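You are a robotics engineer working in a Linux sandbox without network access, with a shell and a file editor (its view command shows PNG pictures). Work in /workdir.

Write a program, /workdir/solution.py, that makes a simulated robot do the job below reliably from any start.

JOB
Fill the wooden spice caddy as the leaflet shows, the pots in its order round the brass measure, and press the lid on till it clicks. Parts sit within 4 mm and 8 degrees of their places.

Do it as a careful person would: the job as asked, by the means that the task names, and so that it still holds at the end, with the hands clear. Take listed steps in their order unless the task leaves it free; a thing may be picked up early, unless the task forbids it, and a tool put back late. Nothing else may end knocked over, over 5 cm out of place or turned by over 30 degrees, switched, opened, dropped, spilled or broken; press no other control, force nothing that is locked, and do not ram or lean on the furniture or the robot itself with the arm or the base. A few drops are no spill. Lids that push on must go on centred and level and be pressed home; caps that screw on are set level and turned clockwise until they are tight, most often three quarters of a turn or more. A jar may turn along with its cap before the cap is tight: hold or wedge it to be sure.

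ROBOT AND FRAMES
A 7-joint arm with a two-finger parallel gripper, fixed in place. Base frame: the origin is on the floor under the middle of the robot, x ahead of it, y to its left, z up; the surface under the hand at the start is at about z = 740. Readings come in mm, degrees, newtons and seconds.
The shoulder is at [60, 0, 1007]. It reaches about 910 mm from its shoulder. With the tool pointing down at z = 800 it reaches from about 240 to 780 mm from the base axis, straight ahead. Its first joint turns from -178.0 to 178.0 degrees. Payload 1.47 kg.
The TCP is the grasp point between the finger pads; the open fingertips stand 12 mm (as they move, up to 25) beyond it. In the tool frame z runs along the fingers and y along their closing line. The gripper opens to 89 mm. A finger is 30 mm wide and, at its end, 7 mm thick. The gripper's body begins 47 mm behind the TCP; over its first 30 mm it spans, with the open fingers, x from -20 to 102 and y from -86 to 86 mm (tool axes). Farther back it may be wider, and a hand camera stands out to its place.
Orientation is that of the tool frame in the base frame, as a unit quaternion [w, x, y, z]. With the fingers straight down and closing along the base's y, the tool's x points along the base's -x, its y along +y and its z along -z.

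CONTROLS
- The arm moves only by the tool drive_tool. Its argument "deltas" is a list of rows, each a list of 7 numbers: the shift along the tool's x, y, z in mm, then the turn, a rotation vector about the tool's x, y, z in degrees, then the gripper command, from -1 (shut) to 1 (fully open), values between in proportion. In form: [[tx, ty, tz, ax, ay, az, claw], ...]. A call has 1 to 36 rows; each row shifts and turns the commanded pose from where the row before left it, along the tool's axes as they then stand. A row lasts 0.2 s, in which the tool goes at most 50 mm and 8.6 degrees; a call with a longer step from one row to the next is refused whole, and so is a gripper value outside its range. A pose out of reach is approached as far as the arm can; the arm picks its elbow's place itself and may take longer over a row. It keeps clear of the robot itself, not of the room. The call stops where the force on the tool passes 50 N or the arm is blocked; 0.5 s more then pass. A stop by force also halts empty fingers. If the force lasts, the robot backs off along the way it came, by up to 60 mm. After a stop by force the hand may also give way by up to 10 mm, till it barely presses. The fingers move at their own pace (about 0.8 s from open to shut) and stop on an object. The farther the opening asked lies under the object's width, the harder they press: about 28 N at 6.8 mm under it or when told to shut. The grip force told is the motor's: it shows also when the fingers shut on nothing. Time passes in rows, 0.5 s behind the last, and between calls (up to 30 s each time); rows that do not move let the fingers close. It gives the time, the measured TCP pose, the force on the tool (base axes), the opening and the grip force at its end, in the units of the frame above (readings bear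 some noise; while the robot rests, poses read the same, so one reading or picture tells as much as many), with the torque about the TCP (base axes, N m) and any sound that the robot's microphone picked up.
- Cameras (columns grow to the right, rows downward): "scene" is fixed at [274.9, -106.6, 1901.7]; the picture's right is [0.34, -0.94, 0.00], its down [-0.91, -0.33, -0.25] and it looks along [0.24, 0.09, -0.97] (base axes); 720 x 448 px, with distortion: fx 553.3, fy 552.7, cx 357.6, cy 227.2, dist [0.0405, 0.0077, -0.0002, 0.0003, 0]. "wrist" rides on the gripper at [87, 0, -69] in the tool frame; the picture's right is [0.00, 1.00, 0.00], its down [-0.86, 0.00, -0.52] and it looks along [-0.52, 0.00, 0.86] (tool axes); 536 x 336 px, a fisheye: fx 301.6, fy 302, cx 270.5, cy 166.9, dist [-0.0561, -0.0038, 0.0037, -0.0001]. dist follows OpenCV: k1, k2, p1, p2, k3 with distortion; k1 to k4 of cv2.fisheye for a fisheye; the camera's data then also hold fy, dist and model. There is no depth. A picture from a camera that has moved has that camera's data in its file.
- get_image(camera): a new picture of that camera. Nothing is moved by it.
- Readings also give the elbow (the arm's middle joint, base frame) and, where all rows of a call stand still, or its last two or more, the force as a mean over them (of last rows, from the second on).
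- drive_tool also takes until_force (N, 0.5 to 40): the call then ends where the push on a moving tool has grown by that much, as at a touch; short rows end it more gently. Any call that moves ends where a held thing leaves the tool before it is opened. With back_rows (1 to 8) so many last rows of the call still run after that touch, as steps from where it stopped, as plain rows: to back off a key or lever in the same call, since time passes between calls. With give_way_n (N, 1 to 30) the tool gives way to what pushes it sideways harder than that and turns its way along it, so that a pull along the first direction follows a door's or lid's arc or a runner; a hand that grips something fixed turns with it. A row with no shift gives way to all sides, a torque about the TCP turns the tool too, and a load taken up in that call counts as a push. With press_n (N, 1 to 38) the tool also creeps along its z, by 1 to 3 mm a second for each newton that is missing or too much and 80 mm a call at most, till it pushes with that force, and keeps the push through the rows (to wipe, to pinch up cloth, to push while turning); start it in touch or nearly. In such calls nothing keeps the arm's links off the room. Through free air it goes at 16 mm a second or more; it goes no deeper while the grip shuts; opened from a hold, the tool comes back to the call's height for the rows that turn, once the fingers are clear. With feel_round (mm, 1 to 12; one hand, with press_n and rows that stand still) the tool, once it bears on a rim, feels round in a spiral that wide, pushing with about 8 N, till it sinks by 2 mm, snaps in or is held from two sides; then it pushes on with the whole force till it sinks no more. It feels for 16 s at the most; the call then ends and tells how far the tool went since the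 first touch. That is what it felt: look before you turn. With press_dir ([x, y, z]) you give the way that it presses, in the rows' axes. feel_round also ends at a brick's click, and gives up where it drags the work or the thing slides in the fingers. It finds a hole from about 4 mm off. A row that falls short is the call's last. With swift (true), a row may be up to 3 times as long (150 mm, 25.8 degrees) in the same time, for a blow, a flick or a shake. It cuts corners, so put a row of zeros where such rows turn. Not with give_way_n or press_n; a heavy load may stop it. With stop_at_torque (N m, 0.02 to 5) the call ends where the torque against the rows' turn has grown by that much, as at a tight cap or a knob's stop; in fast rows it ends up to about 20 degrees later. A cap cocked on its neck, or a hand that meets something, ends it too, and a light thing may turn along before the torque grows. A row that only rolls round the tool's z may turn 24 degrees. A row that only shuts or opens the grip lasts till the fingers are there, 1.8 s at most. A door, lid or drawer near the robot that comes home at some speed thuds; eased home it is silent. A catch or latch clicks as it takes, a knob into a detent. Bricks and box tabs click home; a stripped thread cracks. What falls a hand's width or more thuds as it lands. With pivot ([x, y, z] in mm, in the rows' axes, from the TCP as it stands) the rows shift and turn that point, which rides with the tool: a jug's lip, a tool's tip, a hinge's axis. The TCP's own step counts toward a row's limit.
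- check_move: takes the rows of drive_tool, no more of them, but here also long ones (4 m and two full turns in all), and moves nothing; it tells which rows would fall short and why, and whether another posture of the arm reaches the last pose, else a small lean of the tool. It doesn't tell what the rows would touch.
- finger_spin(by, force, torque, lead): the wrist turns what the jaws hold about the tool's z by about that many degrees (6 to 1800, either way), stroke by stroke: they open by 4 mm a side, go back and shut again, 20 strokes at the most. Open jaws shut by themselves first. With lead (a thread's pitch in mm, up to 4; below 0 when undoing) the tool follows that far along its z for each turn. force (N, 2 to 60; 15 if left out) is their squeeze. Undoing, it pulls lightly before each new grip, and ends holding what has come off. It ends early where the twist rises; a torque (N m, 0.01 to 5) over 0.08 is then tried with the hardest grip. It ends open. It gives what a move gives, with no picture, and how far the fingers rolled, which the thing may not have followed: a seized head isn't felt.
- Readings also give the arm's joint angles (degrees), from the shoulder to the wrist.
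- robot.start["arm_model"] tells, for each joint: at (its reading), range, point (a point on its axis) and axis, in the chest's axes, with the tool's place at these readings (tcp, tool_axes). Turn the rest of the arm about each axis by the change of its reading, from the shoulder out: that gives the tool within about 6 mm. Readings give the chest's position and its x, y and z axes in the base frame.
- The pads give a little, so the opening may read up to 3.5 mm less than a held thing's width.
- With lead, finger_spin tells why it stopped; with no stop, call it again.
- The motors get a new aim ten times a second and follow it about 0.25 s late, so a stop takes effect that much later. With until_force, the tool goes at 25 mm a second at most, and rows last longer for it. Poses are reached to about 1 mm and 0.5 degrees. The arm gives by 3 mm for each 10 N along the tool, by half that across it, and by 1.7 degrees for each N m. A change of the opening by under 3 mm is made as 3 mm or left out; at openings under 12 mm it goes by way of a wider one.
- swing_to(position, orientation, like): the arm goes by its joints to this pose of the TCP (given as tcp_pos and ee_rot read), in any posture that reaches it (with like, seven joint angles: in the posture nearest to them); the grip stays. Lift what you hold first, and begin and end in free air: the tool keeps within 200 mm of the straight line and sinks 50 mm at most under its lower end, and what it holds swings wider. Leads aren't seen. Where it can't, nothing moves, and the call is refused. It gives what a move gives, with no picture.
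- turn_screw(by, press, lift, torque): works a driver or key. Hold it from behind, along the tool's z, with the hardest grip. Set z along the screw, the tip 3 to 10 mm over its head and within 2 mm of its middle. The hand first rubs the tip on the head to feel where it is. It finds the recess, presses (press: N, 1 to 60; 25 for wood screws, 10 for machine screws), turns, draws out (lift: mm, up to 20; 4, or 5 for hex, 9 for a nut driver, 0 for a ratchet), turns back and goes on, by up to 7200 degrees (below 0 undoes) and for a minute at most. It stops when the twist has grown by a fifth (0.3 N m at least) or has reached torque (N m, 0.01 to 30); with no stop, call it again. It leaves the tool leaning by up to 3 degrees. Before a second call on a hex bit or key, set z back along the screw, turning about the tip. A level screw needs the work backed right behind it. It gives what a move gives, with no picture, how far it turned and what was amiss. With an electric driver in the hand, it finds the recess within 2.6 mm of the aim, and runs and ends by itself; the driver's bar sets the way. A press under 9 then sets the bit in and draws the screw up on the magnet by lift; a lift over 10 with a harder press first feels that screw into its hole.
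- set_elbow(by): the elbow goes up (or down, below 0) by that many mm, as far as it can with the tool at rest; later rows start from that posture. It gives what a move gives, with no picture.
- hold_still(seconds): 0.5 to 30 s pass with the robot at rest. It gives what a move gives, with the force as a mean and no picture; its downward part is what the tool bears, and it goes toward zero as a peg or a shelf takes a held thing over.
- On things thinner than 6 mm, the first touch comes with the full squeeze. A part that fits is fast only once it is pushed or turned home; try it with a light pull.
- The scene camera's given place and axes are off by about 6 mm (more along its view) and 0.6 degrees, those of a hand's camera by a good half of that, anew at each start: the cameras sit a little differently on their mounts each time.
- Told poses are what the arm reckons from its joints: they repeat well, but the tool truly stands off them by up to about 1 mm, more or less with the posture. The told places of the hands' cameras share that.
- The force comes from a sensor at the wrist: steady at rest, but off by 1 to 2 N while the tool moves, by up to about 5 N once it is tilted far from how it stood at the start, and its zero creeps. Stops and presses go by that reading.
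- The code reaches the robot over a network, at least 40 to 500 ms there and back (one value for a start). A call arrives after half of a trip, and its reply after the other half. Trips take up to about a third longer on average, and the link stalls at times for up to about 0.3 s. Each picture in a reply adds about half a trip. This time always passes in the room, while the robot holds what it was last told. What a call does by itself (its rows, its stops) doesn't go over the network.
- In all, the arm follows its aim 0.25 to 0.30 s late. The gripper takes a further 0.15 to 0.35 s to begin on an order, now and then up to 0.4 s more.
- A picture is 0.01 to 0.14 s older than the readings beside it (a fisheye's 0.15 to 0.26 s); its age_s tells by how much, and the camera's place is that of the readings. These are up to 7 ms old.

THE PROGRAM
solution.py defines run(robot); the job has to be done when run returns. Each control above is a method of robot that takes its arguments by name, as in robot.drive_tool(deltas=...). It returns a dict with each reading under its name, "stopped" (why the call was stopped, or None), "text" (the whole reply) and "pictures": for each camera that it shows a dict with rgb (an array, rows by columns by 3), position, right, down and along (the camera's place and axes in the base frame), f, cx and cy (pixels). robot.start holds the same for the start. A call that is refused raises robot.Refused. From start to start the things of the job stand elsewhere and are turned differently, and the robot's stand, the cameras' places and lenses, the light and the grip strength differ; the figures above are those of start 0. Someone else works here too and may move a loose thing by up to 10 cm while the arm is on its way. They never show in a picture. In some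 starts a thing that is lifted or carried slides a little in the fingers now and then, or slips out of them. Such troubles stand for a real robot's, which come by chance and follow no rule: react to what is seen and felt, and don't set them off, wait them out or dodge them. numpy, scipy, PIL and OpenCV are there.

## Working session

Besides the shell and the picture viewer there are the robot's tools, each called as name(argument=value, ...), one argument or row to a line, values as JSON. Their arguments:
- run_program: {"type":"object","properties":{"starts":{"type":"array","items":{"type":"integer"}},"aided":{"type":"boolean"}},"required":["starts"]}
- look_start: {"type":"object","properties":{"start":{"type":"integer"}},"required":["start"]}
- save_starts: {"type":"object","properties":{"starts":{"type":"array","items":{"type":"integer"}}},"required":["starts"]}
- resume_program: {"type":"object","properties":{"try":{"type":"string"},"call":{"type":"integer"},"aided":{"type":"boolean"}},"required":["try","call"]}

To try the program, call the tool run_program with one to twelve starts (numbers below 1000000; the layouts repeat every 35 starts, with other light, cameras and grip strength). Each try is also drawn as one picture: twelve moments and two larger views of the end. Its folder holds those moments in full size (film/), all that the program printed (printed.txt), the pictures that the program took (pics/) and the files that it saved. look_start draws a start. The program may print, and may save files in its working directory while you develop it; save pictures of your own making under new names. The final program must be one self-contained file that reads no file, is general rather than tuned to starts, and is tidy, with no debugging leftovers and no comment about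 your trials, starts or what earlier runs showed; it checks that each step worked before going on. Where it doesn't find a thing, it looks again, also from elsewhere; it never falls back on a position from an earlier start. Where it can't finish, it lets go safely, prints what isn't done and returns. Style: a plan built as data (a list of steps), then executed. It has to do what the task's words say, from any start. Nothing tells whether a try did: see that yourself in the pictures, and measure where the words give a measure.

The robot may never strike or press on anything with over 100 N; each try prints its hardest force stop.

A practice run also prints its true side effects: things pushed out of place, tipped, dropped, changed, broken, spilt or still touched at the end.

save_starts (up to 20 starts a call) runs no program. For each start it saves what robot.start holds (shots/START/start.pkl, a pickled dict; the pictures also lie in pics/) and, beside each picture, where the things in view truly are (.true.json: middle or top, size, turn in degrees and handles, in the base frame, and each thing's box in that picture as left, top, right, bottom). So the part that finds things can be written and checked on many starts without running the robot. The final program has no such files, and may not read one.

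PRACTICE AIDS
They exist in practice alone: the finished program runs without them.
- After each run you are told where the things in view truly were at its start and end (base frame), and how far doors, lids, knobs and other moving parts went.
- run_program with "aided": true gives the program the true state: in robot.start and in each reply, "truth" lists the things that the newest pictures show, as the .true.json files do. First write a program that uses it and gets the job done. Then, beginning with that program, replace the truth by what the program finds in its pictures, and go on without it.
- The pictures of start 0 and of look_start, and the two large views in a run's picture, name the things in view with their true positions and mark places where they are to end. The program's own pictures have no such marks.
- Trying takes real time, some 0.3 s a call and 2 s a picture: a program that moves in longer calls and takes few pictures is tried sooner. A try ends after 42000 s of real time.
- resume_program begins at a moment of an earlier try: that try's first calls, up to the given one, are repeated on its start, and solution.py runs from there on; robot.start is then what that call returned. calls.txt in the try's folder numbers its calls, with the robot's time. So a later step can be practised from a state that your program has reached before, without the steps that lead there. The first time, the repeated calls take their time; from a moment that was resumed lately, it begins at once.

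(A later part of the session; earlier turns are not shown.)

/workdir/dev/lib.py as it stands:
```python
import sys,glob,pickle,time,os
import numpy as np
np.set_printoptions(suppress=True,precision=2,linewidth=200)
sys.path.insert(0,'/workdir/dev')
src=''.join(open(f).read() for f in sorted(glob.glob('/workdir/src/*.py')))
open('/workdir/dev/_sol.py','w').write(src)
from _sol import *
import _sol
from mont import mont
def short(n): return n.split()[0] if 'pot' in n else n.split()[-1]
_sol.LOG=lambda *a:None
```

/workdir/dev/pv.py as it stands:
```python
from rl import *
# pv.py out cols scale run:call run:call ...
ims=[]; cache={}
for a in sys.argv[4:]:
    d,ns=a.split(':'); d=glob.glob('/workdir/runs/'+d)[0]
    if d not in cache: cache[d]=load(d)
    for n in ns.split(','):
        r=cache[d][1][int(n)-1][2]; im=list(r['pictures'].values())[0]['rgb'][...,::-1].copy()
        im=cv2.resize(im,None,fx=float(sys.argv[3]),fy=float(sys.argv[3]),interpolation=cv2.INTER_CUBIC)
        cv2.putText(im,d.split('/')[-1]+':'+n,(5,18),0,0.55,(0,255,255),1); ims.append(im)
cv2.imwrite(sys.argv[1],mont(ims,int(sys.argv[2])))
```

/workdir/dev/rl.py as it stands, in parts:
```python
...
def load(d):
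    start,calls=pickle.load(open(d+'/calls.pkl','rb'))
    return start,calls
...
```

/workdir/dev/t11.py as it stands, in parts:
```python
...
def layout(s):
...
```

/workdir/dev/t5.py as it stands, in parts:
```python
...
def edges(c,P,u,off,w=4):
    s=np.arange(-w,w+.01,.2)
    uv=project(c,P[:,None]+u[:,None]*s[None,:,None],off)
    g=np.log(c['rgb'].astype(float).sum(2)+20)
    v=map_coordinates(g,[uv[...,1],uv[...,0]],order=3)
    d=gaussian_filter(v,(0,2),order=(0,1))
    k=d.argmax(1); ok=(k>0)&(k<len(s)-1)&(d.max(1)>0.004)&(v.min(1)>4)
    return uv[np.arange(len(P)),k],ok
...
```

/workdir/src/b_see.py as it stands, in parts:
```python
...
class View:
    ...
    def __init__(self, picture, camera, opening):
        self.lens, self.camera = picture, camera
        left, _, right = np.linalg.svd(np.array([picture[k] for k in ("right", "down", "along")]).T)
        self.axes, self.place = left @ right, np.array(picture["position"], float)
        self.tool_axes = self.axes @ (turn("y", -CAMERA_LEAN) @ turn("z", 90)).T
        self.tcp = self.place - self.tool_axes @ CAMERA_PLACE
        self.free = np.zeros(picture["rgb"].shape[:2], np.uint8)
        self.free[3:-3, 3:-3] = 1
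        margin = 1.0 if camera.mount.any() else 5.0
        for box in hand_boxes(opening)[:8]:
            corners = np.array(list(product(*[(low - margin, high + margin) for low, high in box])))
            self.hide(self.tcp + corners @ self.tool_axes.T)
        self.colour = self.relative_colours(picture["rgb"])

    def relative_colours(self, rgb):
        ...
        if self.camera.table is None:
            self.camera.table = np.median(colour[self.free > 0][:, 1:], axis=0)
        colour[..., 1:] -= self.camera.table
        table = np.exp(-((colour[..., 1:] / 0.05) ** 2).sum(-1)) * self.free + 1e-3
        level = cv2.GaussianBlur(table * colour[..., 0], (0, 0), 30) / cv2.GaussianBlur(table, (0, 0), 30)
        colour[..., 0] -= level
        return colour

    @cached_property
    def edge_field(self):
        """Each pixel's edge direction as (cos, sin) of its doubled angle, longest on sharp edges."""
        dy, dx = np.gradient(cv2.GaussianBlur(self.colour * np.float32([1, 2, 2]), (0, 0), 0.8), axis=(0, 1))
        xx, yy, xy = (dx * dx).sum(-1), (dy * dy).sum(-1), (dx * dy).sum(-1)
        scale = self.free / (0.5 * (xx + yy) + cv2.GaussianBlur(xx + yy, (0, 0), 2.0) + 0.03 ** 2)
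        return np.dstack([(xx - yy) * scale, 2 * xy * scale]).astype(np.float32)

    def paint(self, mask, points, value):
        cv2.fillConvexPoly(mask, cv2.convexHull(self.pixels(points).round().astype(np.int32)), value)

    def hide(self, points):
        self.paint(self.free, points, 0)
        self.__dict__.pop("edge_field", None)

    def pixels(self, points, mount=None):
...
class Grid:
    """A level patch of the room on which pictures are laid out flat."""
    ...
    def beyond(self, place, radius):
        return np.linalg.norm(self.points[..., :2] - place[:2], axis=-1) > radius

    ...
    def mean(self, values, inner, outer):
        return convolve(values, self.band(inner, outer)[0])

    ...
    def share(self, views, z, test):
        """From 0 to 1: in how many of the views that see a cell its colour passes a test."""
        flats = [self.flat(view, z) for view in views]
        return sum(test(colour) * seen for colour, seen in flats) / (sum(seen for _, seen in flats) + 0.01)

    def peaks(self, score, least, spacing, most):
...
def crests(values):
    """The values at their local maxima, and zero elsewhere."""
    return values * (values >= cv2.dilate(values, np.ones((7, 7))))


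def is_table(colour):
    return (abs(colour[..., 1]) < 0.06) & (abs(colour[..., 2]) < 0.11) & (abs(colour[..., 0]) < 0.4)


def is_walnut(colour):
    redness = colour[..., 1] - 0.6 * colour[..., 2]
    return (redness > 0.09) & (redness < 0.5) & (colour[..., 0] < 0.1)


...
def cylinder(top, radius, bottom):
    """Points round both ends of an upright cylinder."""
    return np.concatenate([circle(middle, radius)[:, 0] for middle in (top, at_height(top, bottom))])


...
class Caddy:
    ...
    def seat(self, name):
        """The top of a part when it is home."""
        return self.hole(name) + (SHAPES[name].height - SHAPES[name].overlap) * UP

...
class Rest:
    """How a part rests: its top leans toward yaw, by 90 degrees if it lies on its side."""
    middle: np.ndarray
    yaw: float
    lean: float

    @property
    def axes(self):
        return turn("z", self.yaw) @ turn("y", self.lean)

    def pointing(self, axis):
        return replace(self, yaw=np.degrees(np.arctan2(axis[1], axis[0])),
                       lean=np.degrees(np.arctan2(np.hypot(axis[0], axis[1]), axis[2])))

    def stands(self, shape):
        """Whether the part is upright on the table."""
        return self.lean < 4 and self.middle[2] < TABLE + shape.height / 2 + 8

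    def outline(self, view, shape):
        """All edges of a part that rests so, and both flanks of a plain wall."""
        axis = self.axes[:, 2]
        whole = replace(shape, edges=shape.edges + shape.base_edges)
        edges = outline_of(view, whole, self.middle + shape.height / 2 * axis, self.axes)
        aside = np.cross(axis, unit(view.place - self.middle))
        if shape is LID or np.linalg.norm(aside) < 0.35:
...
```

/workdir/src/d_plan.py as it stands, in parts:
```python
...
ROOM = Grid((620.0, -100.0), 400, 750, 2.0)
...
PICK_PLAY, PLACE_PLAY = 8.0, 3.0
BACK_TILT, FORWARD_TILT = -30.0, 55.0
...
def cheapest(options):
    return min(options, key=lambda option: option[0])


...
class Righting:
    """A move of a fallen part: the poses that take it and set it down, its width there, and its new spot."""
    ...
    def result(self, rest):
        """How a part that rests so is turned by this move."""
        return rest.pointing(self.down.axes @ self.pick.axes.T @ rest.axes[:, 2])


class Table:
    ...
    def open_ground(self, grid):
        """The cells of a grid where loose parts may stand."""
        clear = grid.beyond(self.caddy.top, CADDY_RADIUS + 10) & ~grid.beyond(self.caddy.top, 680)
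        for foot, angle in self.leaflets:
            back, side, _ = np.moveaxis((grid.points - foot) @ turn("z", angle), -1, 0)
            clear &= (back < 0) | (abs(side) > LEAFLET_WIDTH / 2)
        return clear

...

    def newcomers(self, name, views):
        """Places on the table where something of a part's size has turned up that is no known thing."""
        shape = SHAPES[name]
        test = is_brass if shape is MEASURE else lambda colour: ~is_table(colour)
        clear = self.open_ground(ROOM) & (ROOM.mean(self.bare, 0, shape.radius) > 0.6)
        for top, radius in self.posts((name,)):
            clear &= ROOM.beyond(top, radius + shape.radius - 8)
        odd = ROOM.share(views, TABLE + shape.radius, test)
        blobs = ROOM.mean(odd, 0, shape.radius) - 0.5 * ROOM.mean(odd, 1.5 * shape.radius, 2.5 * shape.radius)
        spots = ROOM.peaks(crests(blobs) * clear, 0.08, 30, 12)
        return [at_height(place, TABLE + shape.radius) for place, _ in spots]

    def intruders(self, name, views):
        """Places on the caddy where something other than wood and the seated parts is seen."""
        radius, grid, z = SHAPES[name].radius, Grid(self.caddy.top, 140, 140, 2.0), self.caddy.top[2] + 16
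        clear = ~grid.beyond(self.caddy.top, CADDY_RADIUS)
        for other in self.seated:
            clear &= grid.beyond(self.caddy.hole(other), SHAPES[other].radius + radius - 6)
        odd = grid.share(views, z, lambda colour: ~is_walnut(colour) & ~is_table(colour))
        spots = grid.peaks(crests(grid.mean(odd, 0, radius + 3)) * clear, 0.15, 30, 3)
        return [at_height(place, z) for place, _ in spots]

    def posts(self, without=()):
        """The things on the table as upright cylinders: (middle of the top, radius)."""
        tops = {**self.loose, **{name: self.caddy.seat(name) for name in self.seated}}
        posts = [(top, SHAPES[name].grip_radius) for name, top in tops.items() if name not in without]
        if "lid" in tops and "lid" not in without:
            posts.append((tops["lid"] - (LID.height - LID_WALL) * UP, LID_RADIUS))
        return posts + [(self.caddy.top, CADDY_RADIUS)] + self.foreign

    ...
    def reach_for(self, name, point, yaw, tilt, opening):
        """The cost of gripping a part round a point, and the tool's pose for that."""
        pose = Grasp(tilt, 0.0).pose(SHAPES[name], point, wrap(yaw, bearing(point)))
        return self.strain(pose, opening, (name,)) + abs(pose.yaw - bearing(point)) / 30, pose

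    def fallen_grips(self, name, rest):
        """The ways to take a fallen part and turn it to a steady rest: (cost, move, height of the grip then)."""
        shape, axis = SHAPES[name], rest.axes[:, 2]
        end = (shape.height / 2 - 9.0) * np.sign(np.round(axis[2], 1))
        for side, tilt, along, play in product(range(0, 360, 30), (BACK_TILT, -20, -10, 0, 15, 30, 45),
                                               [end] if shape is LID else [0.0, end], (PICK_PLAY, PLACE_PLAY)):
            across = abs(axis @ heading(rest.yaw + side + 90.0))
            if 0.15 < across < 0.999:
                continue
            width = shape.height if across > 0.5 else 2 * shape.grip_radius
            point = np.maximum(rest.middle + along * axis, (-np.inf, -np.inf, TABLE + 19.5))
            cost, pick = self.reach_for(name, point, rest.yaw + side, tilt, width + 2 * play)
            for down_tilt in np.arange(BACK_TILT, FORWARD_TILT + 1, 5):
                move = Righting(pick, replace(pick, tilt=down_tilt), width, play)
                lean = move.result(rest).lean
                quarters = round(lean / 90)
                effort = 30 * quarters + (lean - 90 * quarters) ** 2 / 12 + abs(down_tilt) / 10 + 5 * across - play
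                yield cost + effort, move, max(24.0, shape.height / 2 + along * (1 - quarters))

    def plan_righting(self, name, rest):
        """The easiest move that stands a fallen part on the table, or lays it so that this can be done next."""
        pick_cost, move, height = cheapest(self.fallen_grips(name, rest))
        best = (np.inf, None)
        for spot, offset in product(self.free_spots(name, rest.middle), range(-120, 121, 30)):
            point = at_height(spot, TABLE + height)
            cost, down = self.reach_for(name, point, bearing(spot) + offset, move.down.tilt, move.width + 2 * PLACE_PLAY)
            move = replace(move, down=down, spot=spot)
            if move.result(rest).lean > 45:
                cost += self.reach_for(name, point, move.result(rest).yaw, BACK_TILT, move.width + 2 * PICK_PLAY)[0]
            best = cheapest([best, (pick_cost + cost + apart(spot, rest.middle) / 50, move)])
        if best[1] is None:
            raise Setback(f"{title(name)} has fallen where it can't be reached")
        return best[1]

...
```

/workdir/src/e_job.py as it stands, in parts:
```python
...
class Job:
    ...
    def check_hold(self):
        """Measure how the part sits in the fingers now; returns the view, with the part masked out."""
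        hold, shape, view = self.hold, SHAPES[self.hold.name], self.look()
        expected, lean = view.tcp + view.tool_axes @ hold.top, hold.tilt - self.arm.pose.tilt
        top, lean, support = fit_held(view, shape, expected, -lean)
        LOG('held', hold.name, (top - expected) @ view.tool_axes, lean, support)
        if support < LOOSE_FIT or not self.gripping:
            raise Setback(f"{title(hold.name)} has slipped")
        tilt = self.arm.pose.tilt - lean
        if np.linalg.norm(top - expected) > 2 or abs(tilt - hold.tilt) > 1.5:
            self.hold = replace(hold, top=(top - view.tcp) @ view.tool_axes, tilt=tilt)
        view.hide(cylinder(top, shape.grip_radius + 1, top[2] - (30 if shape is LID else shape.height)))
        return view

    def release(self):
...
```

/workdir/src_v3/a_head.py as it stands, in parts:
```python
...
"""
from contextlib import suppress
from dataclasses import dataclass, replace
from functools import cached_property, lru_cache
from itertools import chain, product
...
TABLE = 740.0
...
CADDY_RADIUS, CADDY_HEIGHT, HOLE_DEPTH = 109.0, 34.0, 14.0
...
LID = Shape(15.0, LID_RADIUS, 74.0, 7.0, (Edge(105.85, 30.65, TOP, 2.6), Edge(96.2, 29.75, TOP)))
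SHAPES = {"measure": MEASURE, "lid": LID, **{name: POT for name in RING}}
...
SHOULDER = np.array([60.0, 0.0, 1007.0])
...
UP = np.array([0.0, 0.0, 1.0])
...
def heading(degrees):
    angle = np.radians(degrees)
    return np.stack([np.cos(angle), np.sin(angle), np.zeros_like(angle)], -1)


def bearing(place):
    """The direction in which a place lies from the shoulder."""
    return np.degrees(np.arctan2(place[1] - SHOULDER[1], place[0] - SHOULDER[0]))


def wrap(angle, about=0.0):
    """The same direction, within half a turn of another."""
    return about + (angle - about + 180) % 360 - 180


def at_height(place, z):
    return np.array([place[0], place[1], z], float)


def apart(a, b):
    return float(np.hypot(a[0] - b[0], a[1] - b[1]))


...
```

run_program(
  starts=[32,33,34,1,16,19,25,30],
  aided=true,
)

```text
start 32: the program ran to its end; ended at 724 s after 359 calls; force stops 0; side effects: none; picture: runs/021_start32/film.png
truly, at the start (base frame, mm): round wooden spice caddy middle [517.0, 24.0, 757.0], turned 85.0 degrees; yellow turmeric pot middle [554.0, 355.0, 761.0], turned -120.0 degrees; red chilli pot middle [707.0, 75.0, 761.0], turned -32.0 degrees; white salt pot middle [644.0, 194.0, 761.0], turned 48.0 degrees; green fennel pot middle [824.0, 332.0, 761.0], turned -75.0 degrees; black mustard pot middle [538.0, 219.0, 761.0], turned 35.0 degrees; beige coriander pot middle [657.0, 313.0, 761.0], turned 60.0 degrees; brown cumin pot middle [405.0, 217.0, 761.0], turned 159.0 degrees; brass measure middle [547.0, -160.0, 760.0], turned 0.0 degrees; wooden window lid middle [658.0, -341.0, 777.0], turned 95.0 degrees
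truly, at the end (base frame, mm): round wooden spice caddy middle [517.0, 24.0, 757.0], turned 85.0 degrees; yellow turmeric pot middle [449.0, -1.0, 781.0], turned 148.0 degrees; red chilli pot middle [496.0, -43.0, 781.0], turned -67.0 degrees; white salt pot middle [557.0, -36.0, 781.0], turned 51.0 degrees; green fennel pot middle [588.0, 19.0, 781.0], turned -59.0 degrees; black mustard pot middle [567.0, 77.0, 781.0], turned 30.0 degrees; beige coriander pot middle [508.0, 96.0, 781.0], turned 43.0 degrees; brown cumin pot middle [455.0, 61.0, 781.0], turned -31.0 degrees; wooden window lid middle [517.0, 24.0, 804.0], turned -151.0 degrees; spice caddy leaflet middle [871.0, 50.0, 873.0], turned -90.0 degrees
seat the black pot: dropped on purpose
seat the green pot: dropped on purpose
seat the brown pot: dropped on purpose
check the filling and set the lid on: dropped on purpose
The caddy is filled and its lid has clicked home.

start 33: the program ran to its end; ended at 331 s after 160 calls; force stops 0; side effects: none; picture: runs/021_start33/film.png
truly, at the start (base frame, mm): round wooden spice caddy middle [652.0, 46.0, 757.0], turned -94.0 degrees; yellow turmeric pot middle [465.0, 381.0, 761.0], turned -113.0 degrees; red chilli pot middle [394.0, 72.0, 761.0], turned -11.0 degrees; white salt pot middle [763.0, 276.0, 761.0], turned 49.0 degrees; green fennel pot middle [656.0, 367.0, 761.0], turned -106.0 degrees; black mustard pot middle [574.0, 303.0, 761.0], turned 101.0 degrees; beige coriander pot middle [460.0, 210.0, 761.0], turned 4.0 degrees; brown cumin pot middle [673.0, 243.0, 761.0], turned -164.0 degrees; brass measure middle [436.0, 0.0, 760.0], turned 139.0 degrees; wooden window lid middle [580.0, -244.0, 777.0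], turned 99.0 degrees
truly, at the end (base frame, mm): round wooden spice caddy middle [652.0, 46.0, 757.0], turned -94.0 degrees; yellow turmeric pot middle [465.0, 381.0, 761.0], turned -113.0 degrees; red chilli pot middle [394.0, 72.0, 761.0], turned -11.0 degrees; white salt pot middle [763.0, 276.0, 761.0], turned 49.0 degrees; green fennel pot middle [699.0, 96.0, 823.0], turned -96.0 degrees; black mustard pot middle [719.0, 73.0, 781.0], turned 66.0 degrees; beige coriander pot middle [674.0, 115.0, 781.0], turned -13.0 degrees; brown cumin pot middle [673.0, 243.0, 761.0], turned -164.0 degrees; brass measure middle [653.0, 46.0, 780.0], turned 143.0 degrees; wooden window lid middle [580.0, -244.0, 777.0], turned 99.0 degrees
seat the green pot: dropped on purpose
seat the green pot: the green pot was not found
seat the green pot: the green pot was not found
seat the green pot: the green pot was not found
seat the green pot: the green pot was not found
seat the green pot: the green pot was not found
Not done: seat the green pot; seat the white pot; seat the brown pot; seat the red pot; seat the yellow pot; check the filling and set the lid on; press the lid till it clicks; take the hand away

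start 34: the program ran to its end; ended at 787 s after 355 calls; force stops 0; side effects: none; picture: runs/021_start34/film.png
truly, at the start (base frame, mm): round wooden spice caddy middle [642.0, -44.0, 757.0], turned -85.0 degrees; yellow turmeric pot middle [560.0, 330.0, 761.0], turned -127.0 degrees; red chilli pot middle [703.0, 331.0, 761.0], turned 50.0 degrees; white salt pot middle [868.0, 274.0, 761.0], turned 169.0 degrees; green fennel pot middle [541.0, 154.0, 761.0], turned -77.0 degrees; black mustard pot middle [651.0, 167.0, 761.0], turned 43.0 degrees; beige coriander pot middle [404.0, 153.0, 761.0], turned -135.0 degrees; brown cumin pot middle [452.0, 1.0, 761.0], turned 93.0 degrees; brass measure middle [401.0, -85.0, 760.0], turned 175.0 degrees; wooden window lid middle [519.0, -359.0, 777.0], turned 74.0 degrees
truly, at the end (base frame, mm): round wooden spice caddy middle [642.0, -44.0, 757.0], turned -85.0 degrees; yellow turmeric pot middle [571.0, -49.0, 781.0], turned 129.0 degrees; red chilli pot middle [604.0, -103.0, 781.0], turned 9.0 degrees; white salt pot middle [665.0, -111.0, 781.0], turned 155.0 degrees; green fennel pot middle [710.0, -68.0, 781.0], turned -141.0 degrees; black mustard pot middle [705.0, -6.0, 781.0], turned 26.0 degrees; beige coriander pot middle [652.0, 29.0, 781.0], turned -151.0 degrees; brown cumin pot middle [593.0, 9.0, 781.0], turned 94.0 degrees; brass measure middle [643.0, -42.0, 780.0], turned -170.0 degrees; wooden window lid middle [643.0, -43.0, 804.0], turned 177.0 degrees; spice caddy leaflet middle [881.0, -62.0, 873.0], turned -90.0 degrees
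seat the measure: dropped on purpose
seat the beige pot: dropped on purpose
seat the red pot: dropped on purpose
check the filling and set the lid on: dropped on purpose
The caddy is filled and its lid has clicked home.

start 1: the program ran to its end; ended at 799 s after 374 calls; force stops 0; side effects: none; picture: runs/021_start1/film.png
truly, at the start (base frame, mm): round wooden spice caddy middle [597.0, 110.0, 757.0], turned -90.0 degrees; yellow turmeric pot middle [523.0, 335.0, 761.0], turned -177.0 degrees; red chilli pot middle [587.0, 312.0, 761.0], turned 0.0 degrees; white salt pot middle [869.0, 322.0, 761.0], turned -156.0 degrees; green fennel pot middle [786.0, 337.0, 761.0], turned 47.0 degrees; black mustard pot middle [404.0, 91.0, 761.0], turned -107.0 degrees; beige coriander pot middle [374.0, 181.0, 761.0], turned 158.0 degrees; brown cumin pot middle [674.0, 307.0, 761.0], turned 111.0 degrees; brass measure middle [418.0, -137.0, 760.0], turned -12.0 degrees; wooden window lid middle [651.0, -136.0, 777.0], turned 89.0 degrees
truly, at the end (base frame, mm): round wooden spice caddy middle [597.0, 110.0, 757.0], turned -90.0 degrees; yellow turmeric pot middle [525.0, 112.0, 781.0], turned -142.0 degrees; red chilli pot middle [552.0, 55.0, 781.0], turned -20.0 degrees; white salt pot middle [613.0, 41.0, 781.0], turned -142.0 degrees; green fennel pot middle [662.0, 79.0, 781.0], turned 70.0 degrees; black mustard pot middle [661.0, 141.0, 781.0], turned -117.0 degrees; beige coriander pot middle [614.0, 180.0, 781.0], turned 153.0 degrees; brown cumin pot middle [552.0, 167.0, 781.0], turned 154.0 degrees; brass measure middle [598.0, 109.0, 780.0], turned -115.0 degrees; wooden window lid middle [597.0, 110.0, 803.0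], turned 177.0 degrees; spice caddy leaflet middle [891.0, 51.0, 873.0], turned -88.0 degrees
seat the measure: dropped on purpose
seat the beige pot: dropped on purpose
seat the brown pot: dropped on purpose
check the filling and set the lid on: dropped on purpose
The caddy is filled and its lid has clicked home.

start 16: the program ran to its end; ended at 297 s after 138 calls; force stops 0; side effects: none; picture: runs/021_start16/film.png
truly, at the start (base frame, mm): round wooden spice caddy middle [374.0, -2.0, 757.0], turned 93.0 degrees; yellow turmeric pot middle [866.0, 184.0, 761.0], turned 60.0 degrees; red chilli pot middle [704.0, 35.0, 761.0], turned -92.0 degrees; white salt pot middle [772.0, 225.0, 761.0], turned -91.0 degrees; green fennel pot middle [588.0, 233.0, 761.0], turned -170.0 degrees; black mustard pot middle [502.0, 183.0, 761.0], turned -108.0 degrees; beige coriander pot middle [630.0, 41.0, 761.0], turned 42.0 degrees; brown cumin pot middle [645.0, -77.0, 761.0], turned -62.0 degrees; brass measure middle [529.0, -51.0, 760.0], turned 177.0 degrees; wooden window lid middle [527.0, -311.0, 777.0], turned -54.0 degrees; blue guide ring middle [545.0, 430.0, 745.0], turned -134.0 degrees; white studded wheel middle [635.0, 430.0, 747.0], turned 141.0 degrees; white studded wheel middle [555.0, 520.0, 747.0], turned 107.0 degrees; red guide ring middle [730.0, 420.0, 745.0], turned 90.0 degrees; black spacer middle [640.0, 520.0, 745.0], turned 158.0 degrees; beech handle middle [715.0, 515.0, 776.0], turned 90.0 degrees
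truly, at the end (base frame, mm): round wooden spice caddy middle [374.0, -2.0, 757.0], turned 93.0 degrees; yellow turmeric pot middle [866.0, 184.0, 761.0], turned 60.0 degrees; red chilli pot middle [704.0, 35.0, 761.0], turned -92.0 degrees; white salt pot middle [772.0, 225.0, 761.0], turned -91.0 degrees; green fennel pot middle [418.0, -52.0, 789.0], turned 175.0 degrees; black mustard pot middle [446.0, 1.0, 781.0], turned -151.0 degrees; beige coriander pot middle [416.0, 55.0, 781.0], turned 47.0 degrees; brown cumin pot middle [645.0, -77.0, 761.0], turned -62.0 degrees; brass measure middle [375.0, -2.0, 780.0], turned -178.0 degrees; wooden window lid middle [527.0, -311.0, 777.0], turned -54.0 degrees; spice caddy leaflet middle [851.0, -80.0, 873.0], turned -89.0 degrees
seat the green pot: dropped on purpose
seat the green pot: the green pot has fallen where it can't be reached
seat the green pot: the green pot has fallen where it can't be reached
seat the green pot: the green pot has fallen where it can't be reached
seat the green pot: the green pot has fallen where it can't be reached
seat the green pot: the green pot has fallen where it can't be reached
Not done: seat the green pot; seat the white pot; seat the brown pot; seat the red pot; seat the yellow pot; check the filling and set the lid on; press the lid till it clicks; take the hand away

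start 19: the program ran to its end; ended at 283 s after 136 calls; force stops 0; side effects: none; picture: runs/021_start19/film.png
truly, at the start (base frame, mm): round wooden spice caddy middle [682.0, -222.0, 757.0], turned -175.0 degrees; yellow turmeric pot middle [430.0, 30.0, 761.0], turned 0.0 degrees; red chilli pot middle [506.0, -183.0, 761.0], turned -108.0 degrees; white salt pot middle [740.0, 143.0, 761.0], turned 52.0 degrees; green fennel pot middle [888.0, 52.0, 761.0], turned 53.0 degrees; black mustard pot middle [553.0, 1.0, 761.0], turned 95.0 degrees; beige coriander pot middle [675.0, -53.0, 761.0], turned -4.0 degrees; brown cumin pot middle [510.0, 78.0, 761.0], turned -63.0 degrees; brass measure middle [475.0, -439.0, 760.0], turned -132.0 degrees; wooden window lid middle [694.0, -562.0, 777.0], turned 8.0 degrees; blue guide ring middle [595.0, 230.0, 745.0], turned -134.0 degrees; white studded wheel middle [605.0, 320.0, 747.0], turned 107.0 degrees; docker axle middle [655.0, 430.0, 848.0], turned -90.0 degrees; white studded wheel middle [685.0, 230.0, 747.0], turned 141.0 degrees; black spacer middle [690.0, 320.0, 745.0], turned 158.0 degrees; beech handle middle [765.0, 315.0, 776.0], turned 90.0 degrees
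truly, at the end (base frame, mm): round wooden spice caddy middle [682.0, -222.0, 757.0], turned -175.0 degrees; yellow turmeric pot middle [430.0, 30.0, 761.0], turned 0.0 degrees; red chilli pot middle [506.0, -183.0, 761.0], turned -108.0 degrees; white salt pot middle [740.0, 143.0, 761.0], turned 52.0 degrees; green fennel pot middle [888.0, 52.0, 761.0], turned 53.0 degrees; black mustard pot middle [553.0, 1.0, 761.0], turned 95.0 degrees; beige coriander pot middle [672.0, -88.0, 763.0], turned 11.0 degrees; brown cumin pot middle [510.0, 78.0, 761.0], turned -63.0 degrees; brass measure middle [682.0, -223.0, 780.0], turned -106.0 degrees; wooden window lid middle [694.0, -562.0, 777.0], turned 8.0 degrees; spice caddy leaflet middle [934.0, -250.0, 873.0], turned -90.0 degrees
seat the beige pot: dropped on purpose
seat the beige pot: the beige pot was not found
seat the beige pot: the beige pot was not found
seat the beige pot: the beige pot was not found
seat the beige pot: the beige pot was not found
seat the beige pot: the beige pot was not found
Not done: seat the beige pot; seat the black pot; seat the green pot; seat the white pot; seat the brown pot; seat the red pot; seat the yellow pot; check the filling and set the lid on; press the lid till it clicks; take the hand away

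start 25: the program ran to its end; ended at 722 s after 344 calls; force stops 0; side effects: none; picture: runs/021_start25/film.png
truly, at the start (base frame, mm): round wooden spice caddy middle [402.0, 21.0, 757.0], turned 174.0 degrees; yellow turmeric pot middle [635.0, 93.0, 761.0], turned 163.0 degrees; red chilli pot middle [560.0, 273.0, 761.0], turned 10.0 degrees; white salt pot middle [789.0, 316.0, 761.0], turned 71.0 degrees; green fennel pot middle [668.0, 427.0, 761.0], turned 11.0 degrees; black mustard pot middle [367.0, 203.0, 761.0], turned -39.0 degrees; beige coriander pot middle [640.0, 173.0, 761.0], turned -5.0 degrees; brown cumin pot middle [721.0, 32.0, 761.0], turned 28.0 degrees; brass measure middle [678.0, -81.0, 760.0], turned 17.0 degrees; wooden window lid middle [589.0, -289.0, 777.0], turned -99.0 degrees
truly, at the end (base frame, mm): round wooden spice caddy middle [402.0, 21.0, 757.0], turned 174.0 degrees; yellow turmeric pot middle [330.0, 14.0, 781.0], turned 85.0 degrees; red chilli pot middle [363.0, -41.0, 781.0], turned -106.0 degrees; white salt pot middle [425.0, -47.0, 781.0], turned 50.0 degrees; green fennel pot middle [471.0, -3.0, 781.0], turned -71.0 degrees; black mustard pot middle [461.0, 61.0, 781.0], turned -62.0 degrees; beige coriander pot middle [409.0, 93.0, 781.0], turned -29.0 degrees; brown cumin pot middle [350.0, 72.0, 781.0], turned -2.0 degrees; brass measure middle [402.0, 21.0, 780.0], turned -95.0 degrees; wooden window lid middle [402.0, 21.0, 804.0], turned -22.0 degrees
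seat the measure: dropped on purpose
seat the beige pot: the fingers missed the beige pot
seat the beige pot: the beige pot stands differently than planned for
seat the green pot: dropped on purpose
seat the red pot: dropped on purpose
check the filling and set the lid on: dropped on purpose
The caddy is filled and its lid has clicked home.

start 30: the program ran to its end; ended at 799 s after 373 calls; force stops 0; side effects: none; picture: runs/021_start30/film.png
truly, at the start (base frame, mm): round wooden spice caddy middle [624.0, -69.0, 757.0], turned -167.0 degrees; yellow turmeric pot middle [751.0, 334.0, 761.0], turned -46.0 degrees; red chilli pot middle [707.0, 169.0, 761.0], turned -4.0 degrees; white salt pot middle [467.0, 183.0, 761.0], turned -92.0 degrees; green fennel pot middle [635.0, 288.0, 761.0], turned 82.0 degrees; black mustard pot middle [852.0, 244.0, 761.0], turned -46.0 degrees; beige coriander pot middle [622.0, 126.0, 761.0], turned -88.0 degrees; brown cumin pot middle [367.0, 67.0, 761.0], turned -110.0 degrees; brass measure middle [534.0, 126.0, 760.0], turned -157.0 degrees; wooden window lid middle [594.0, -380.0, 777.0], turned 159.0 degrees
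truly, at the end (base frame, mm): round wooden spice caddy middle [624.0, -69.0, 757.0], turned -167.0 degrees; yellow turmeric pot middle [560.0, -38.0, 781.0], turned 131.0 degrees; red chilli pot middle [561.0, -100.0, 781.0], turned -30.0 degrees; white salt pot middle [608.0, -138.0, 781.0], turned 156.0 degrees; green fennel pot middle [670.0, -124.0, 781.0], turned 79.0 degrees; black mustard pot middle [696.0, -67.0, 781.0], turned -65.0 degrees; beige coriander pot middle [668.0, -12.0, 781.0], turned -102.0 degrees; brown cumin pot middle [608.0, 2.0, 781.0], turned 26.0 degrees; brass measure middle [624.0, -69.0, 780.0], turned 173.0 degrees; wooden window lid middle [624.0, -69.0, 804.0], turned -105.0 degrees; spice caddy leaflet middle [884.0, -50.0, 873.0], turned -90.0 degrees
seat the white pot: dropped on purpose
seat the brown pot: dropped on purpose
seat the yellow pot: dropped on purpose
check the filling and set the lid on: dropped on purpose
The caddy is filled and its lid has clicked home.
```

```bash
cd /workdir; for d in runs/021_*; do echo "== $d"; grep -E ' (drop|CRASH|STOP|found|down) ' $d/log.txt | sed -E 's/ +/ /g' | cut -c1-110 | head -14; done; grep -E ' leads ' runs/021_start19/log.txt | head -2 | cut -c1-400;  grep -E ' leads ' runs/021_start33/log.txt | head -2 | cut -c1-400
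```

```text
== runs/021_start1
#28 drop measure 9 14 ((549.00 59.00 781.00) 65 middle 70.82 seat 70.82)
#42 found measure ([547.47 60.4 780.31] 173.89 63.68) 0.44
#49 down measure [ 2.22 -1.46 -9. ]
#61 found measure ([478.57 -23.71 756. ] 150 90) 0.61
#69 down measure [ 0.71 0.14 -2.62]
#83 found measure ([478. -27.43 760. ] 0 0) 0.96
#108 drop beige 9 11 ((618.00 182.00 789.00) 63 middle 74.52 seat 4.43)
#122 found beige ([616.84 182.05 785.34] 2.67 61.03) 0.49
#129 down beige [ 1.95 1.21 -2.22]
#143 found beige ([461.14 248.57 761. ] 0 0) 0.68
#199 down white [0.67 0.63 0.41]
#227 drop brown 8 8 ((547.00 168.00 789.00) 61 middle 76.39 seat 6.33)
#241 found brown ([547.26 169.15 789.92] 145.62 59.66) 0.64
#248 down brown [1.28 0.77 2.01]
== runs/021_start16
#75 drop green 12 15 ((418.00 -52.00 789.00) 117 middle 65.94 seat 5.79)
#89 found green ([418.71 -52. 790.05] -52.02 117.33) 0.60
#101 found green ([418.94 -51.79 790.06] -52.01 117.28) 0.62
#113 found green ([418.95 -51.67 789.88] -51.90 117.63) 0.60
#125 found green ([418.61 -51.83 790.02] -51.53 117.73) 0.60
#137 found green ([418.47 -51.65 789.65] -51.99 117.78) 0.60
== runs/021_start19
#43 drop beige 3 5 ((672.00 -88.00 763.00) 90 middle 135.15 seat 63.45)
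#65 found beige ([1006. -536. 761.] 0 0) 0.00
#99 found beige ([1004. -534. 761.] 0 0) 0.00
#135 found beige ([1006. -534. 761.] 0 0) 0.00
== runs/021_start25
#28 drop measure 8 13 ((466.00 1.00 781.00) 63 middle 67.80 seat 67.80)
#42 found measure ([462.75 1.87 781.69] -17.50 112.04) 0.45
#49 down measure [ 0.11 0.05 -7.01]
#61 found measure ([588.57 -34. 756. ] 174 90) 0.60
#69 down measure [ 0. 0.1 -4.05]
#81 found measure ([587.43 -35.43 756. ] 114 90) 0.63
#89 down measure [ 0.64 0.5 -0.92]
#103 found measure ([588. -34.86 760. ] 0 0) 0.94
#168 drop green 21 21 ((471.00 -3.00 781.00) 0 middle 73.61 seat 1.96)
#212 drop red 14 16 ((363.00 -48.00 789.00) 58 middle 78.21 seat 7.35)
#226 found red ([362.98 -48.1 789.93] -121.46 57.67) 0.65
#233 down red [0.26 0.02 1.43]
#244 found red ([ 348. -164. 761.] 0 0) 0.77
#286 drop lid 12 16 ((424.00 -2.00 815.00) 18 middle 32.76 seat 32.76)
== runs/021_start30
#59 down black [ 0.27 -0.97 -0.55]
#104 drop white 11 16 ((554.00 -103.00 789.00) 60 middle 78.71 seat 66.65)
#118 found white ([ 555.45 -104.69 790.21] -135.29 60.98) 0.53
#125 down white [ 1.17 -0.08 2.11]
#138 found white ([ 449.43 -147.43 761. ] 0 0) 0.61
#163 drop brown 9 11 ((611.00 3.00 788.00) 62 middle 74.38 seat 3.88)
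#177 found brown ([608.92 2.42 787.16] -169.35 122.17) 0.52
#184 down brown [-0.6 -1.09 -0.6 ]
#196 found brown ([587.14 127.43 763. ] 252 90) 0.55
#204 down brown [ 1.29 -0.4 0.01]
#216 found brown ([591.43 127.43 761. ] 0 0) 0.76
#256 drop yellow 18 18 ((558.00 -44.00 789.00) 58 middle 71.81 seat 5.23)
#270 found yellow ([558.79 -45.26 790.29] -103.83 57.93) 0.60
#279 down yellow [ 0.43 0.2 -0.33]
== runs/021_start32
#58 drop black 4 7 ((615.00 153.00 763.00) 91 middle 160.91 seat 90.01)
#72 found black ([615.71 152.86 763. ] 66 90) 0.52
#80 down black [-0.25 -0.02 -0.24]
#94 found black ([579.14 277.43 761. ] 0 0) 0.78
#118 down green [ 0.21 -0.6 0.04]
#131 drop green 12 13 ((599.00 -11.00 797.00) 90 middle 88.87 seat 31.11)
#145 found green ([599.42 -10.86 797.19] -65.04 89.99) 0.64
#152 down green [ 1.97 -0.42 -1.24]
#166 found green ([ 596. -154. 761.] 0 0) 0.80
#206 drop brown 6 8 ((381.00 136.00 763.00) 90 middle 176.93 seat 106.51)
#222 found brown ([380.86 136. 763. ] 138 90) 0.52
#230 down brown [ 0.28 -0.2 -0.84]
#244 found brown ([367.71 144. 761. ] 0 0) 0.77
#301 drop lid 10 17 ((560.00 -82.00 809.00) 18 middle 114.48 seat 114.48)
== runs/021_start33
#75 drop green 10 16 ((699.00 96.00 823.00) 0 middle 67.86 seat 86.47)
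== runs/021_start34
#28 drop measure 8 11 ((612.00 -49.00 794.00) 0 middle 31.16 seat 31.16)
#42 found measure ([611.77 -47.98 793.49] 10.90 0.21) 0.63
#49 down measure [-0.1 0.1 -4.55]
#61 found measure ([ 566.57 -193.43 760. ] 0 0) 1.00
#86 drop beige 10 12 ((635.00 34.00 795.00) 0 middle 77.63 seat 18.54)
#102 found beige ([635.91 34.96 795.8 ] 0.00 0.00) 0.65
#109 down beige [0.3 0.2 1.01]
#120 found beige ([709.14 110.57 761. ] 0 0) 0.78
#176 down white [ 1.63 -0.44 -0.17]
#219 drop red 17 20 ((610.00 -71.00 795.00) 0 middle 42.73 seat 32.75)
#233 found red ([611.06 -70.96 795.45] 0.00 0.00) 0.68
#240 down red [-0.89 0.32 1.71]
#253 found red ([ 497.14 -170. 761. ] 0 0) 0.79
#297 drop lid 12 19 ((615.00 -165.00 808.00) 17 middle 126.09 seat 126.09)
#53 leads beige ((([ 748. -678.  761.] 0 0) 0.14) (([ 260. -590.  761.] 0 0) 0.11) (([ 824. -140.  763.] 180 90) 0.10) (([704. 292. 763.] 216 90) 0.16))
#61 leads beige ((([1010. -532.  761.] 0 0) 0.31) (([704. 316. 763.] 228 90) 0.11) (([572. 410. 763.] 180 90) 0.10))
#85 leads green ((([ 936. -552.  761.] 0 180) 0.09) (([1002.  496.  763.] 102 90) 0.11) (([593.48 -53.33 775.29] 59.14 83.16) 0.22))
#93 leads green ((([ 936. -552.  761.] 0 180) 0.09) (([992. 490. 761.] 0 180) 0.07) (([642. 544. 763.] 174 90) 0.20))
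```

```bash
cd /workdir/dev; python3 pv.py ../viz/a.png 3 1 021_start19:51,53 021_start33:83,85 021_start16:87,89; python3 - <<'E'
from rl import *
for d,a,b in (('021_start19',44,54),('021_start33',76,86),('021_start16',76,90)):
    s,c=load('../runs/'+d); print(d,[n for n in range(a,b) if c[n-1][0]=='get_image'])
E
```

```text
021_start19 [47, 49, 51, 53]
021_start33 [79, 81, 83, 85]
021_start16 [79, 81, 83, 85, 87, 89]
```

View /workdir/viz/a.png

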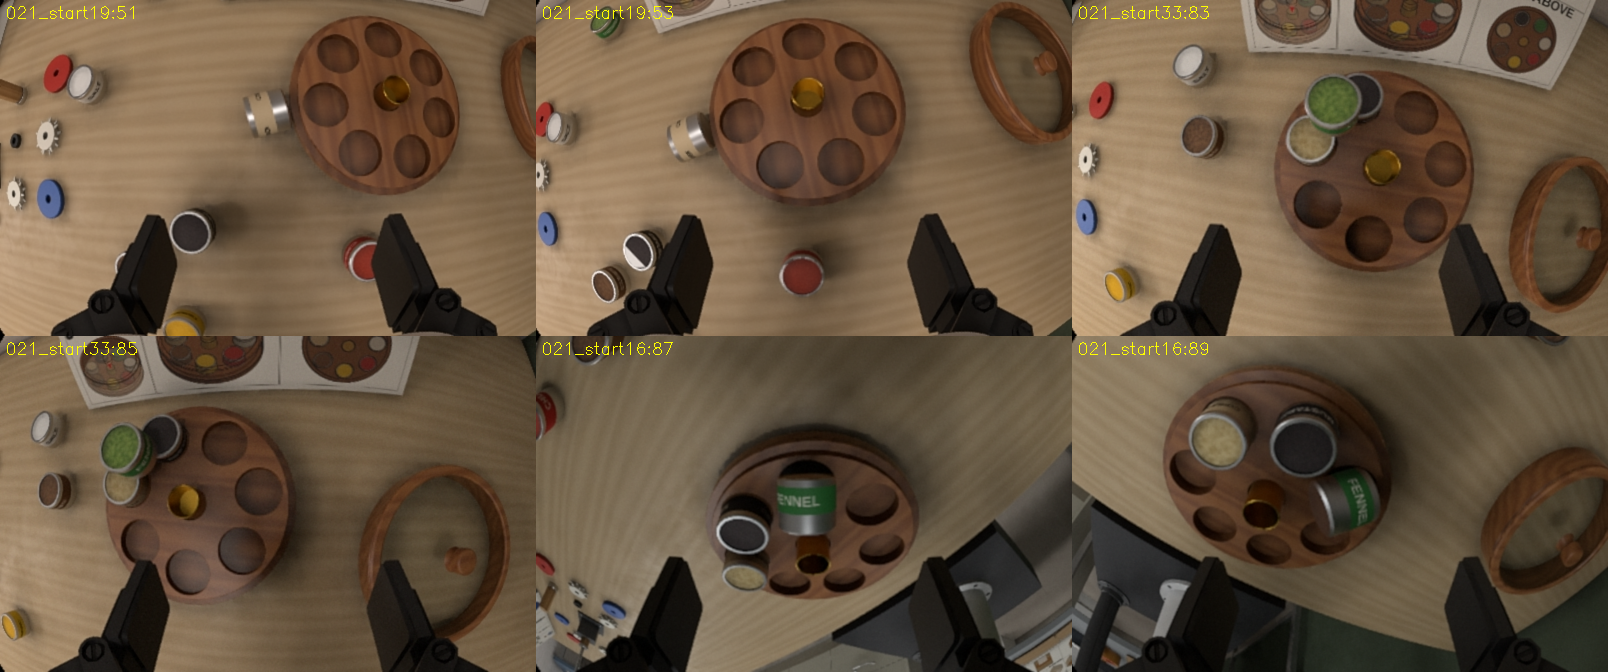

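```bash
cd /workdir; python3 - <<'E'
p='src/a_head.py'; s=open(p).read()
s=s.replace("from contextlib import suppress\n","from contextlib import suppress\nfrom copy import copy\n")
open(p,'w').write(s)
p='src/b_see.py'; s=open(p).read()
s=s.replace('''    def hide(self, points):
        self.paint(self.free, points, 0)
        self.__dict__.pop("edge_field", None)
''','''    def without(self, bodies):
        """The same view with some convex bodies, each given by points, masked out."""
        view = copy(self)
        view.free, view.field = self.free.copy(), None
        for points in bodies:
            view.paint(view.free, points, 0)
        return view
''')
s=s.replace('''            self.hide(self.tcp + corners @ self.tool_axes.T)
        self.colour = self.relative_colours(picture["rgb"])
''','''            self.paint(self.free, self.tcp + corners @ self.tool_axes.T, 0)
        self.colour, self.field = self.relative_colours(picture["rgb"]), None
''')
old=s[s.index("    @cached_property\n    def edge_field"):s.index("    def paint(self")]
s=s.replace(old,'''    @property
    def edge_field(self):
        """Each pixel's edge direction as (cos, sin) of its doubled angle, longest on sharp edges."""
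        if self.field is None:
            dy, dx = np.gradient(cv2.GaussianBlur(self.colour * np.float32([1, 2, 2]), (0, 0), 0.8), axis=(0, 1))
            xx, yy, xy = (dx * dx).sum(-1), (dy * dy).sum(-1), (dx * dy).sum(-1)
            scale = self.free / (0.5 * (xx + yy) + cv2.GaussianBlur(xx + yy, (0, 0), 2.0) + 0.03 ** 2)
            self.field = np.dstack([(xx - yy) * scale, 2 * xy * scale]).astype(np.float32)
        return self.field

''')
open(p,'w').write(s)
p='src/a_head.py'; s=open(p).read()
s=s.replace("from functools import cached_property, lru_cache","from functools import lru_cache")
open(p,'w').write(s)
p='src/e_job.py'; s=open(p).read()
s=s.replace('''        view.hide(cylinder(top, shape.grip_radius + 1, top[2] - (30 if shape is LID else shape.height)))
        return view
''','''        return view.without([cylinder(top, shape.grip_radius + 1, top[2] - (30 if shape is LID else shape.height))])
''')
open(p,'w').write(s)
p='src/d_plan.py'; s=open(p).read()
old=s[s.index("    def newcomers(self"):s.index("    def posts(self")]
s=s.replace(old,'''    def newcomers(self, name, views):
        """Places on the table where something of a part's size has turned up that is no known thing."""
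        radius, posts = SHAPES[name].radius, self.posts((name,))
        views = [view.without(cylinder(top, size + 2, TABLE) for top, size in posts) for view in views]
        clear = self.open_ground(ROOM) & (ROOM.mean(self.bare, 0, radius) > 0.6)
        odd = ROOM.share(views, TABLE + radius, is_brass if name == "measure" else lambda colour: ~is_table(colour))
        blobs = ROOM.mean(odd, 0, radius) - 0.5 * ROOM.mean(odd, 1.5 * radius, 2.5 * radius)
        return [at_height(place, TABLE + radius) for place, _ in ROOM.peaks(crests(blobs) * clear, 0.08, 30, 12)]

    def intruders(self, name, views):
        """Places on the caddy, or on the parts in it, where something else than these is seen."""
        radius, top = SHAPES[name].radius, self.caddy.top
        seated = [cylinder(self.caddy.seat(other), SHAPES[other].radius + 2, top[2]) for other in self.seated]
        views, grid, places = [view.without(seated) for view in views], Grid(top, 140, 140, 2.0), []
        for z in (top[2] + 16, top[2] + 44)[:1 + bool(seated)]:
            odd = grid.share(views, z, lambda colour: ~is_walnut(colour) & ~is_table(colour))
            blobs = crests(grid.mean(odd, 0, radius + 3)) * ~grid.beyond(top, CADDY_RADIUS)
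            places += [at_height(place, z) for place, _ in grid.peaks(blobs, 0.15, 30, 3)]
        return places

''')
old=s[s.index("    def fallen_grips(self"):s.index("    def plan_righting(self")]
s=s.replace(old,'''    def fallen_grips(self, name, rest):
        """The ways to take a fallen part and turn it to a steady rest: (cost, move, height of the grip then)."""
        shape, axis = SHAPES[name], rest.axes[:, 2]
        end = shape.height / 2 - 9.0
        for side, tilt, along, (play, lift) in product(
                range(0, 360, 30), (BACK_TILT, -20, -10, 0, 15, 30, 45),
                [end] if shape is LID else [0.0, end, -end], ((PICK_PLAY, 0.0), (PLACE_PLAY, 0.0), (2.0, 4.5))):
            across = abs(axis @ heading(rest.yaw + side + 90.0))
            by_ends = across > 0.999 and not along
            if across > 0.15 and not by_ends:
                continue
            width = shape.height if by_ends else 2 * shape.grip_radius
            point = rest.middle + along * axis + lift * UP
            point[2] = max(point[2], TABLE + 19.5)
            cost, pick = self.reach_for(name, point, rest.yaw + side, tilt, width + 2 * play)
            cost += 5 * across + abs(along) / 5 + lift - play
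            for down_tilt in np.arange(BACK_TILT, FORWARD_TILT + 1, 5):
                move = Righting(pick, replace(pick, tilt=down_tilt), width, play)
                lean = move.result(rest).lean
                quarters = round(lean / 90)
                effort = 30 * quarters + (lean - 90 * quarters) ** 2 / 12 + abs(down_tilt) / 10
                height = shape.height / 2 + along * (1 - quarters)
                if height > 15:
                    yield cost + effort, move, max(height, 24.0)

''')
open(p,'w').write(s)
E
cd dev; cat > t29.py <<'E'
from t11 import *
rng=np.random.default_rng(1); order=['measure','beige','black','green','white','brown','red','yellow']
bad=0;N=120;t0=time.time()
for k in range(N):
    s=rng.integers(35); t=layout(s); i=rng.integers(1,8); name=order[i]
    t.seated=order[:i]
    for n in order[:i+1]: del t.loose[n]
    hole=name if rng.random()<0.7 else rng.choice(order[i:])
    lean=rng.choice([17,33,45,60,60,60,118]); r=Rest(t.caddy.hole(hole)+15*UP,rng.uniform(0,360),lean)
    r=replace(r,middle=r.middle+heading(r.yaw)*4*np.sign(90-lean)*(lean>50))
    try: m=t.plan_righting(name,r)
    except Setback as e:
        bad+=1; print(s,name,hole,lean,'yaw-bearing %d'%wrap(r.yaw-bearing(r.middle)),'yaw-radial %d'%wrap(r.yaw-np.degrees(np.arctan2(*(r.middle-t.caddy.top)[1::-1]))),'reach %d'%apart(r.middle,SHOULDER),'pick' if cheapest(t.fallen_grips(name,r))[0]==np.inf else 'down')
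print(bad,'of',N,(time.time()-t0)/N)
E
python3 t29.py
```

```text
29 white white 60 yaw-bearing 121 yaw-radial -174 reach 659 pick
4 white white 60 yaw-bearing -25 yaw-radial 45 reach 636 pick
29 red red 118 yaw-bearing 112 yaw-radial -135 reach 601 pick
12 yellow yellow 60 yaw-bearing 10 yaw-radial -171 reach 481 pick
9 green green 118 yaw-bearing 27 yaw-radial 17 reach 728 pick
4 green green 60 yaw-bearing 164 yaw-radial -169 reach 675 pick
0 brown brown 118 yaw-bearing -95 yaw-radial 138 reach 539 pick
27 red red 60 yaw-bearing 60 yaw-radial -163 reach 520 pick
4 yellow yellow 60 yaw-bearing -134 yaw-radial 45 reach 540 pick
9 brown brown 60 yaw-bearing 126 yaw-radial -35 reach 590 pick
10 of 120 0.7561647852261861
```

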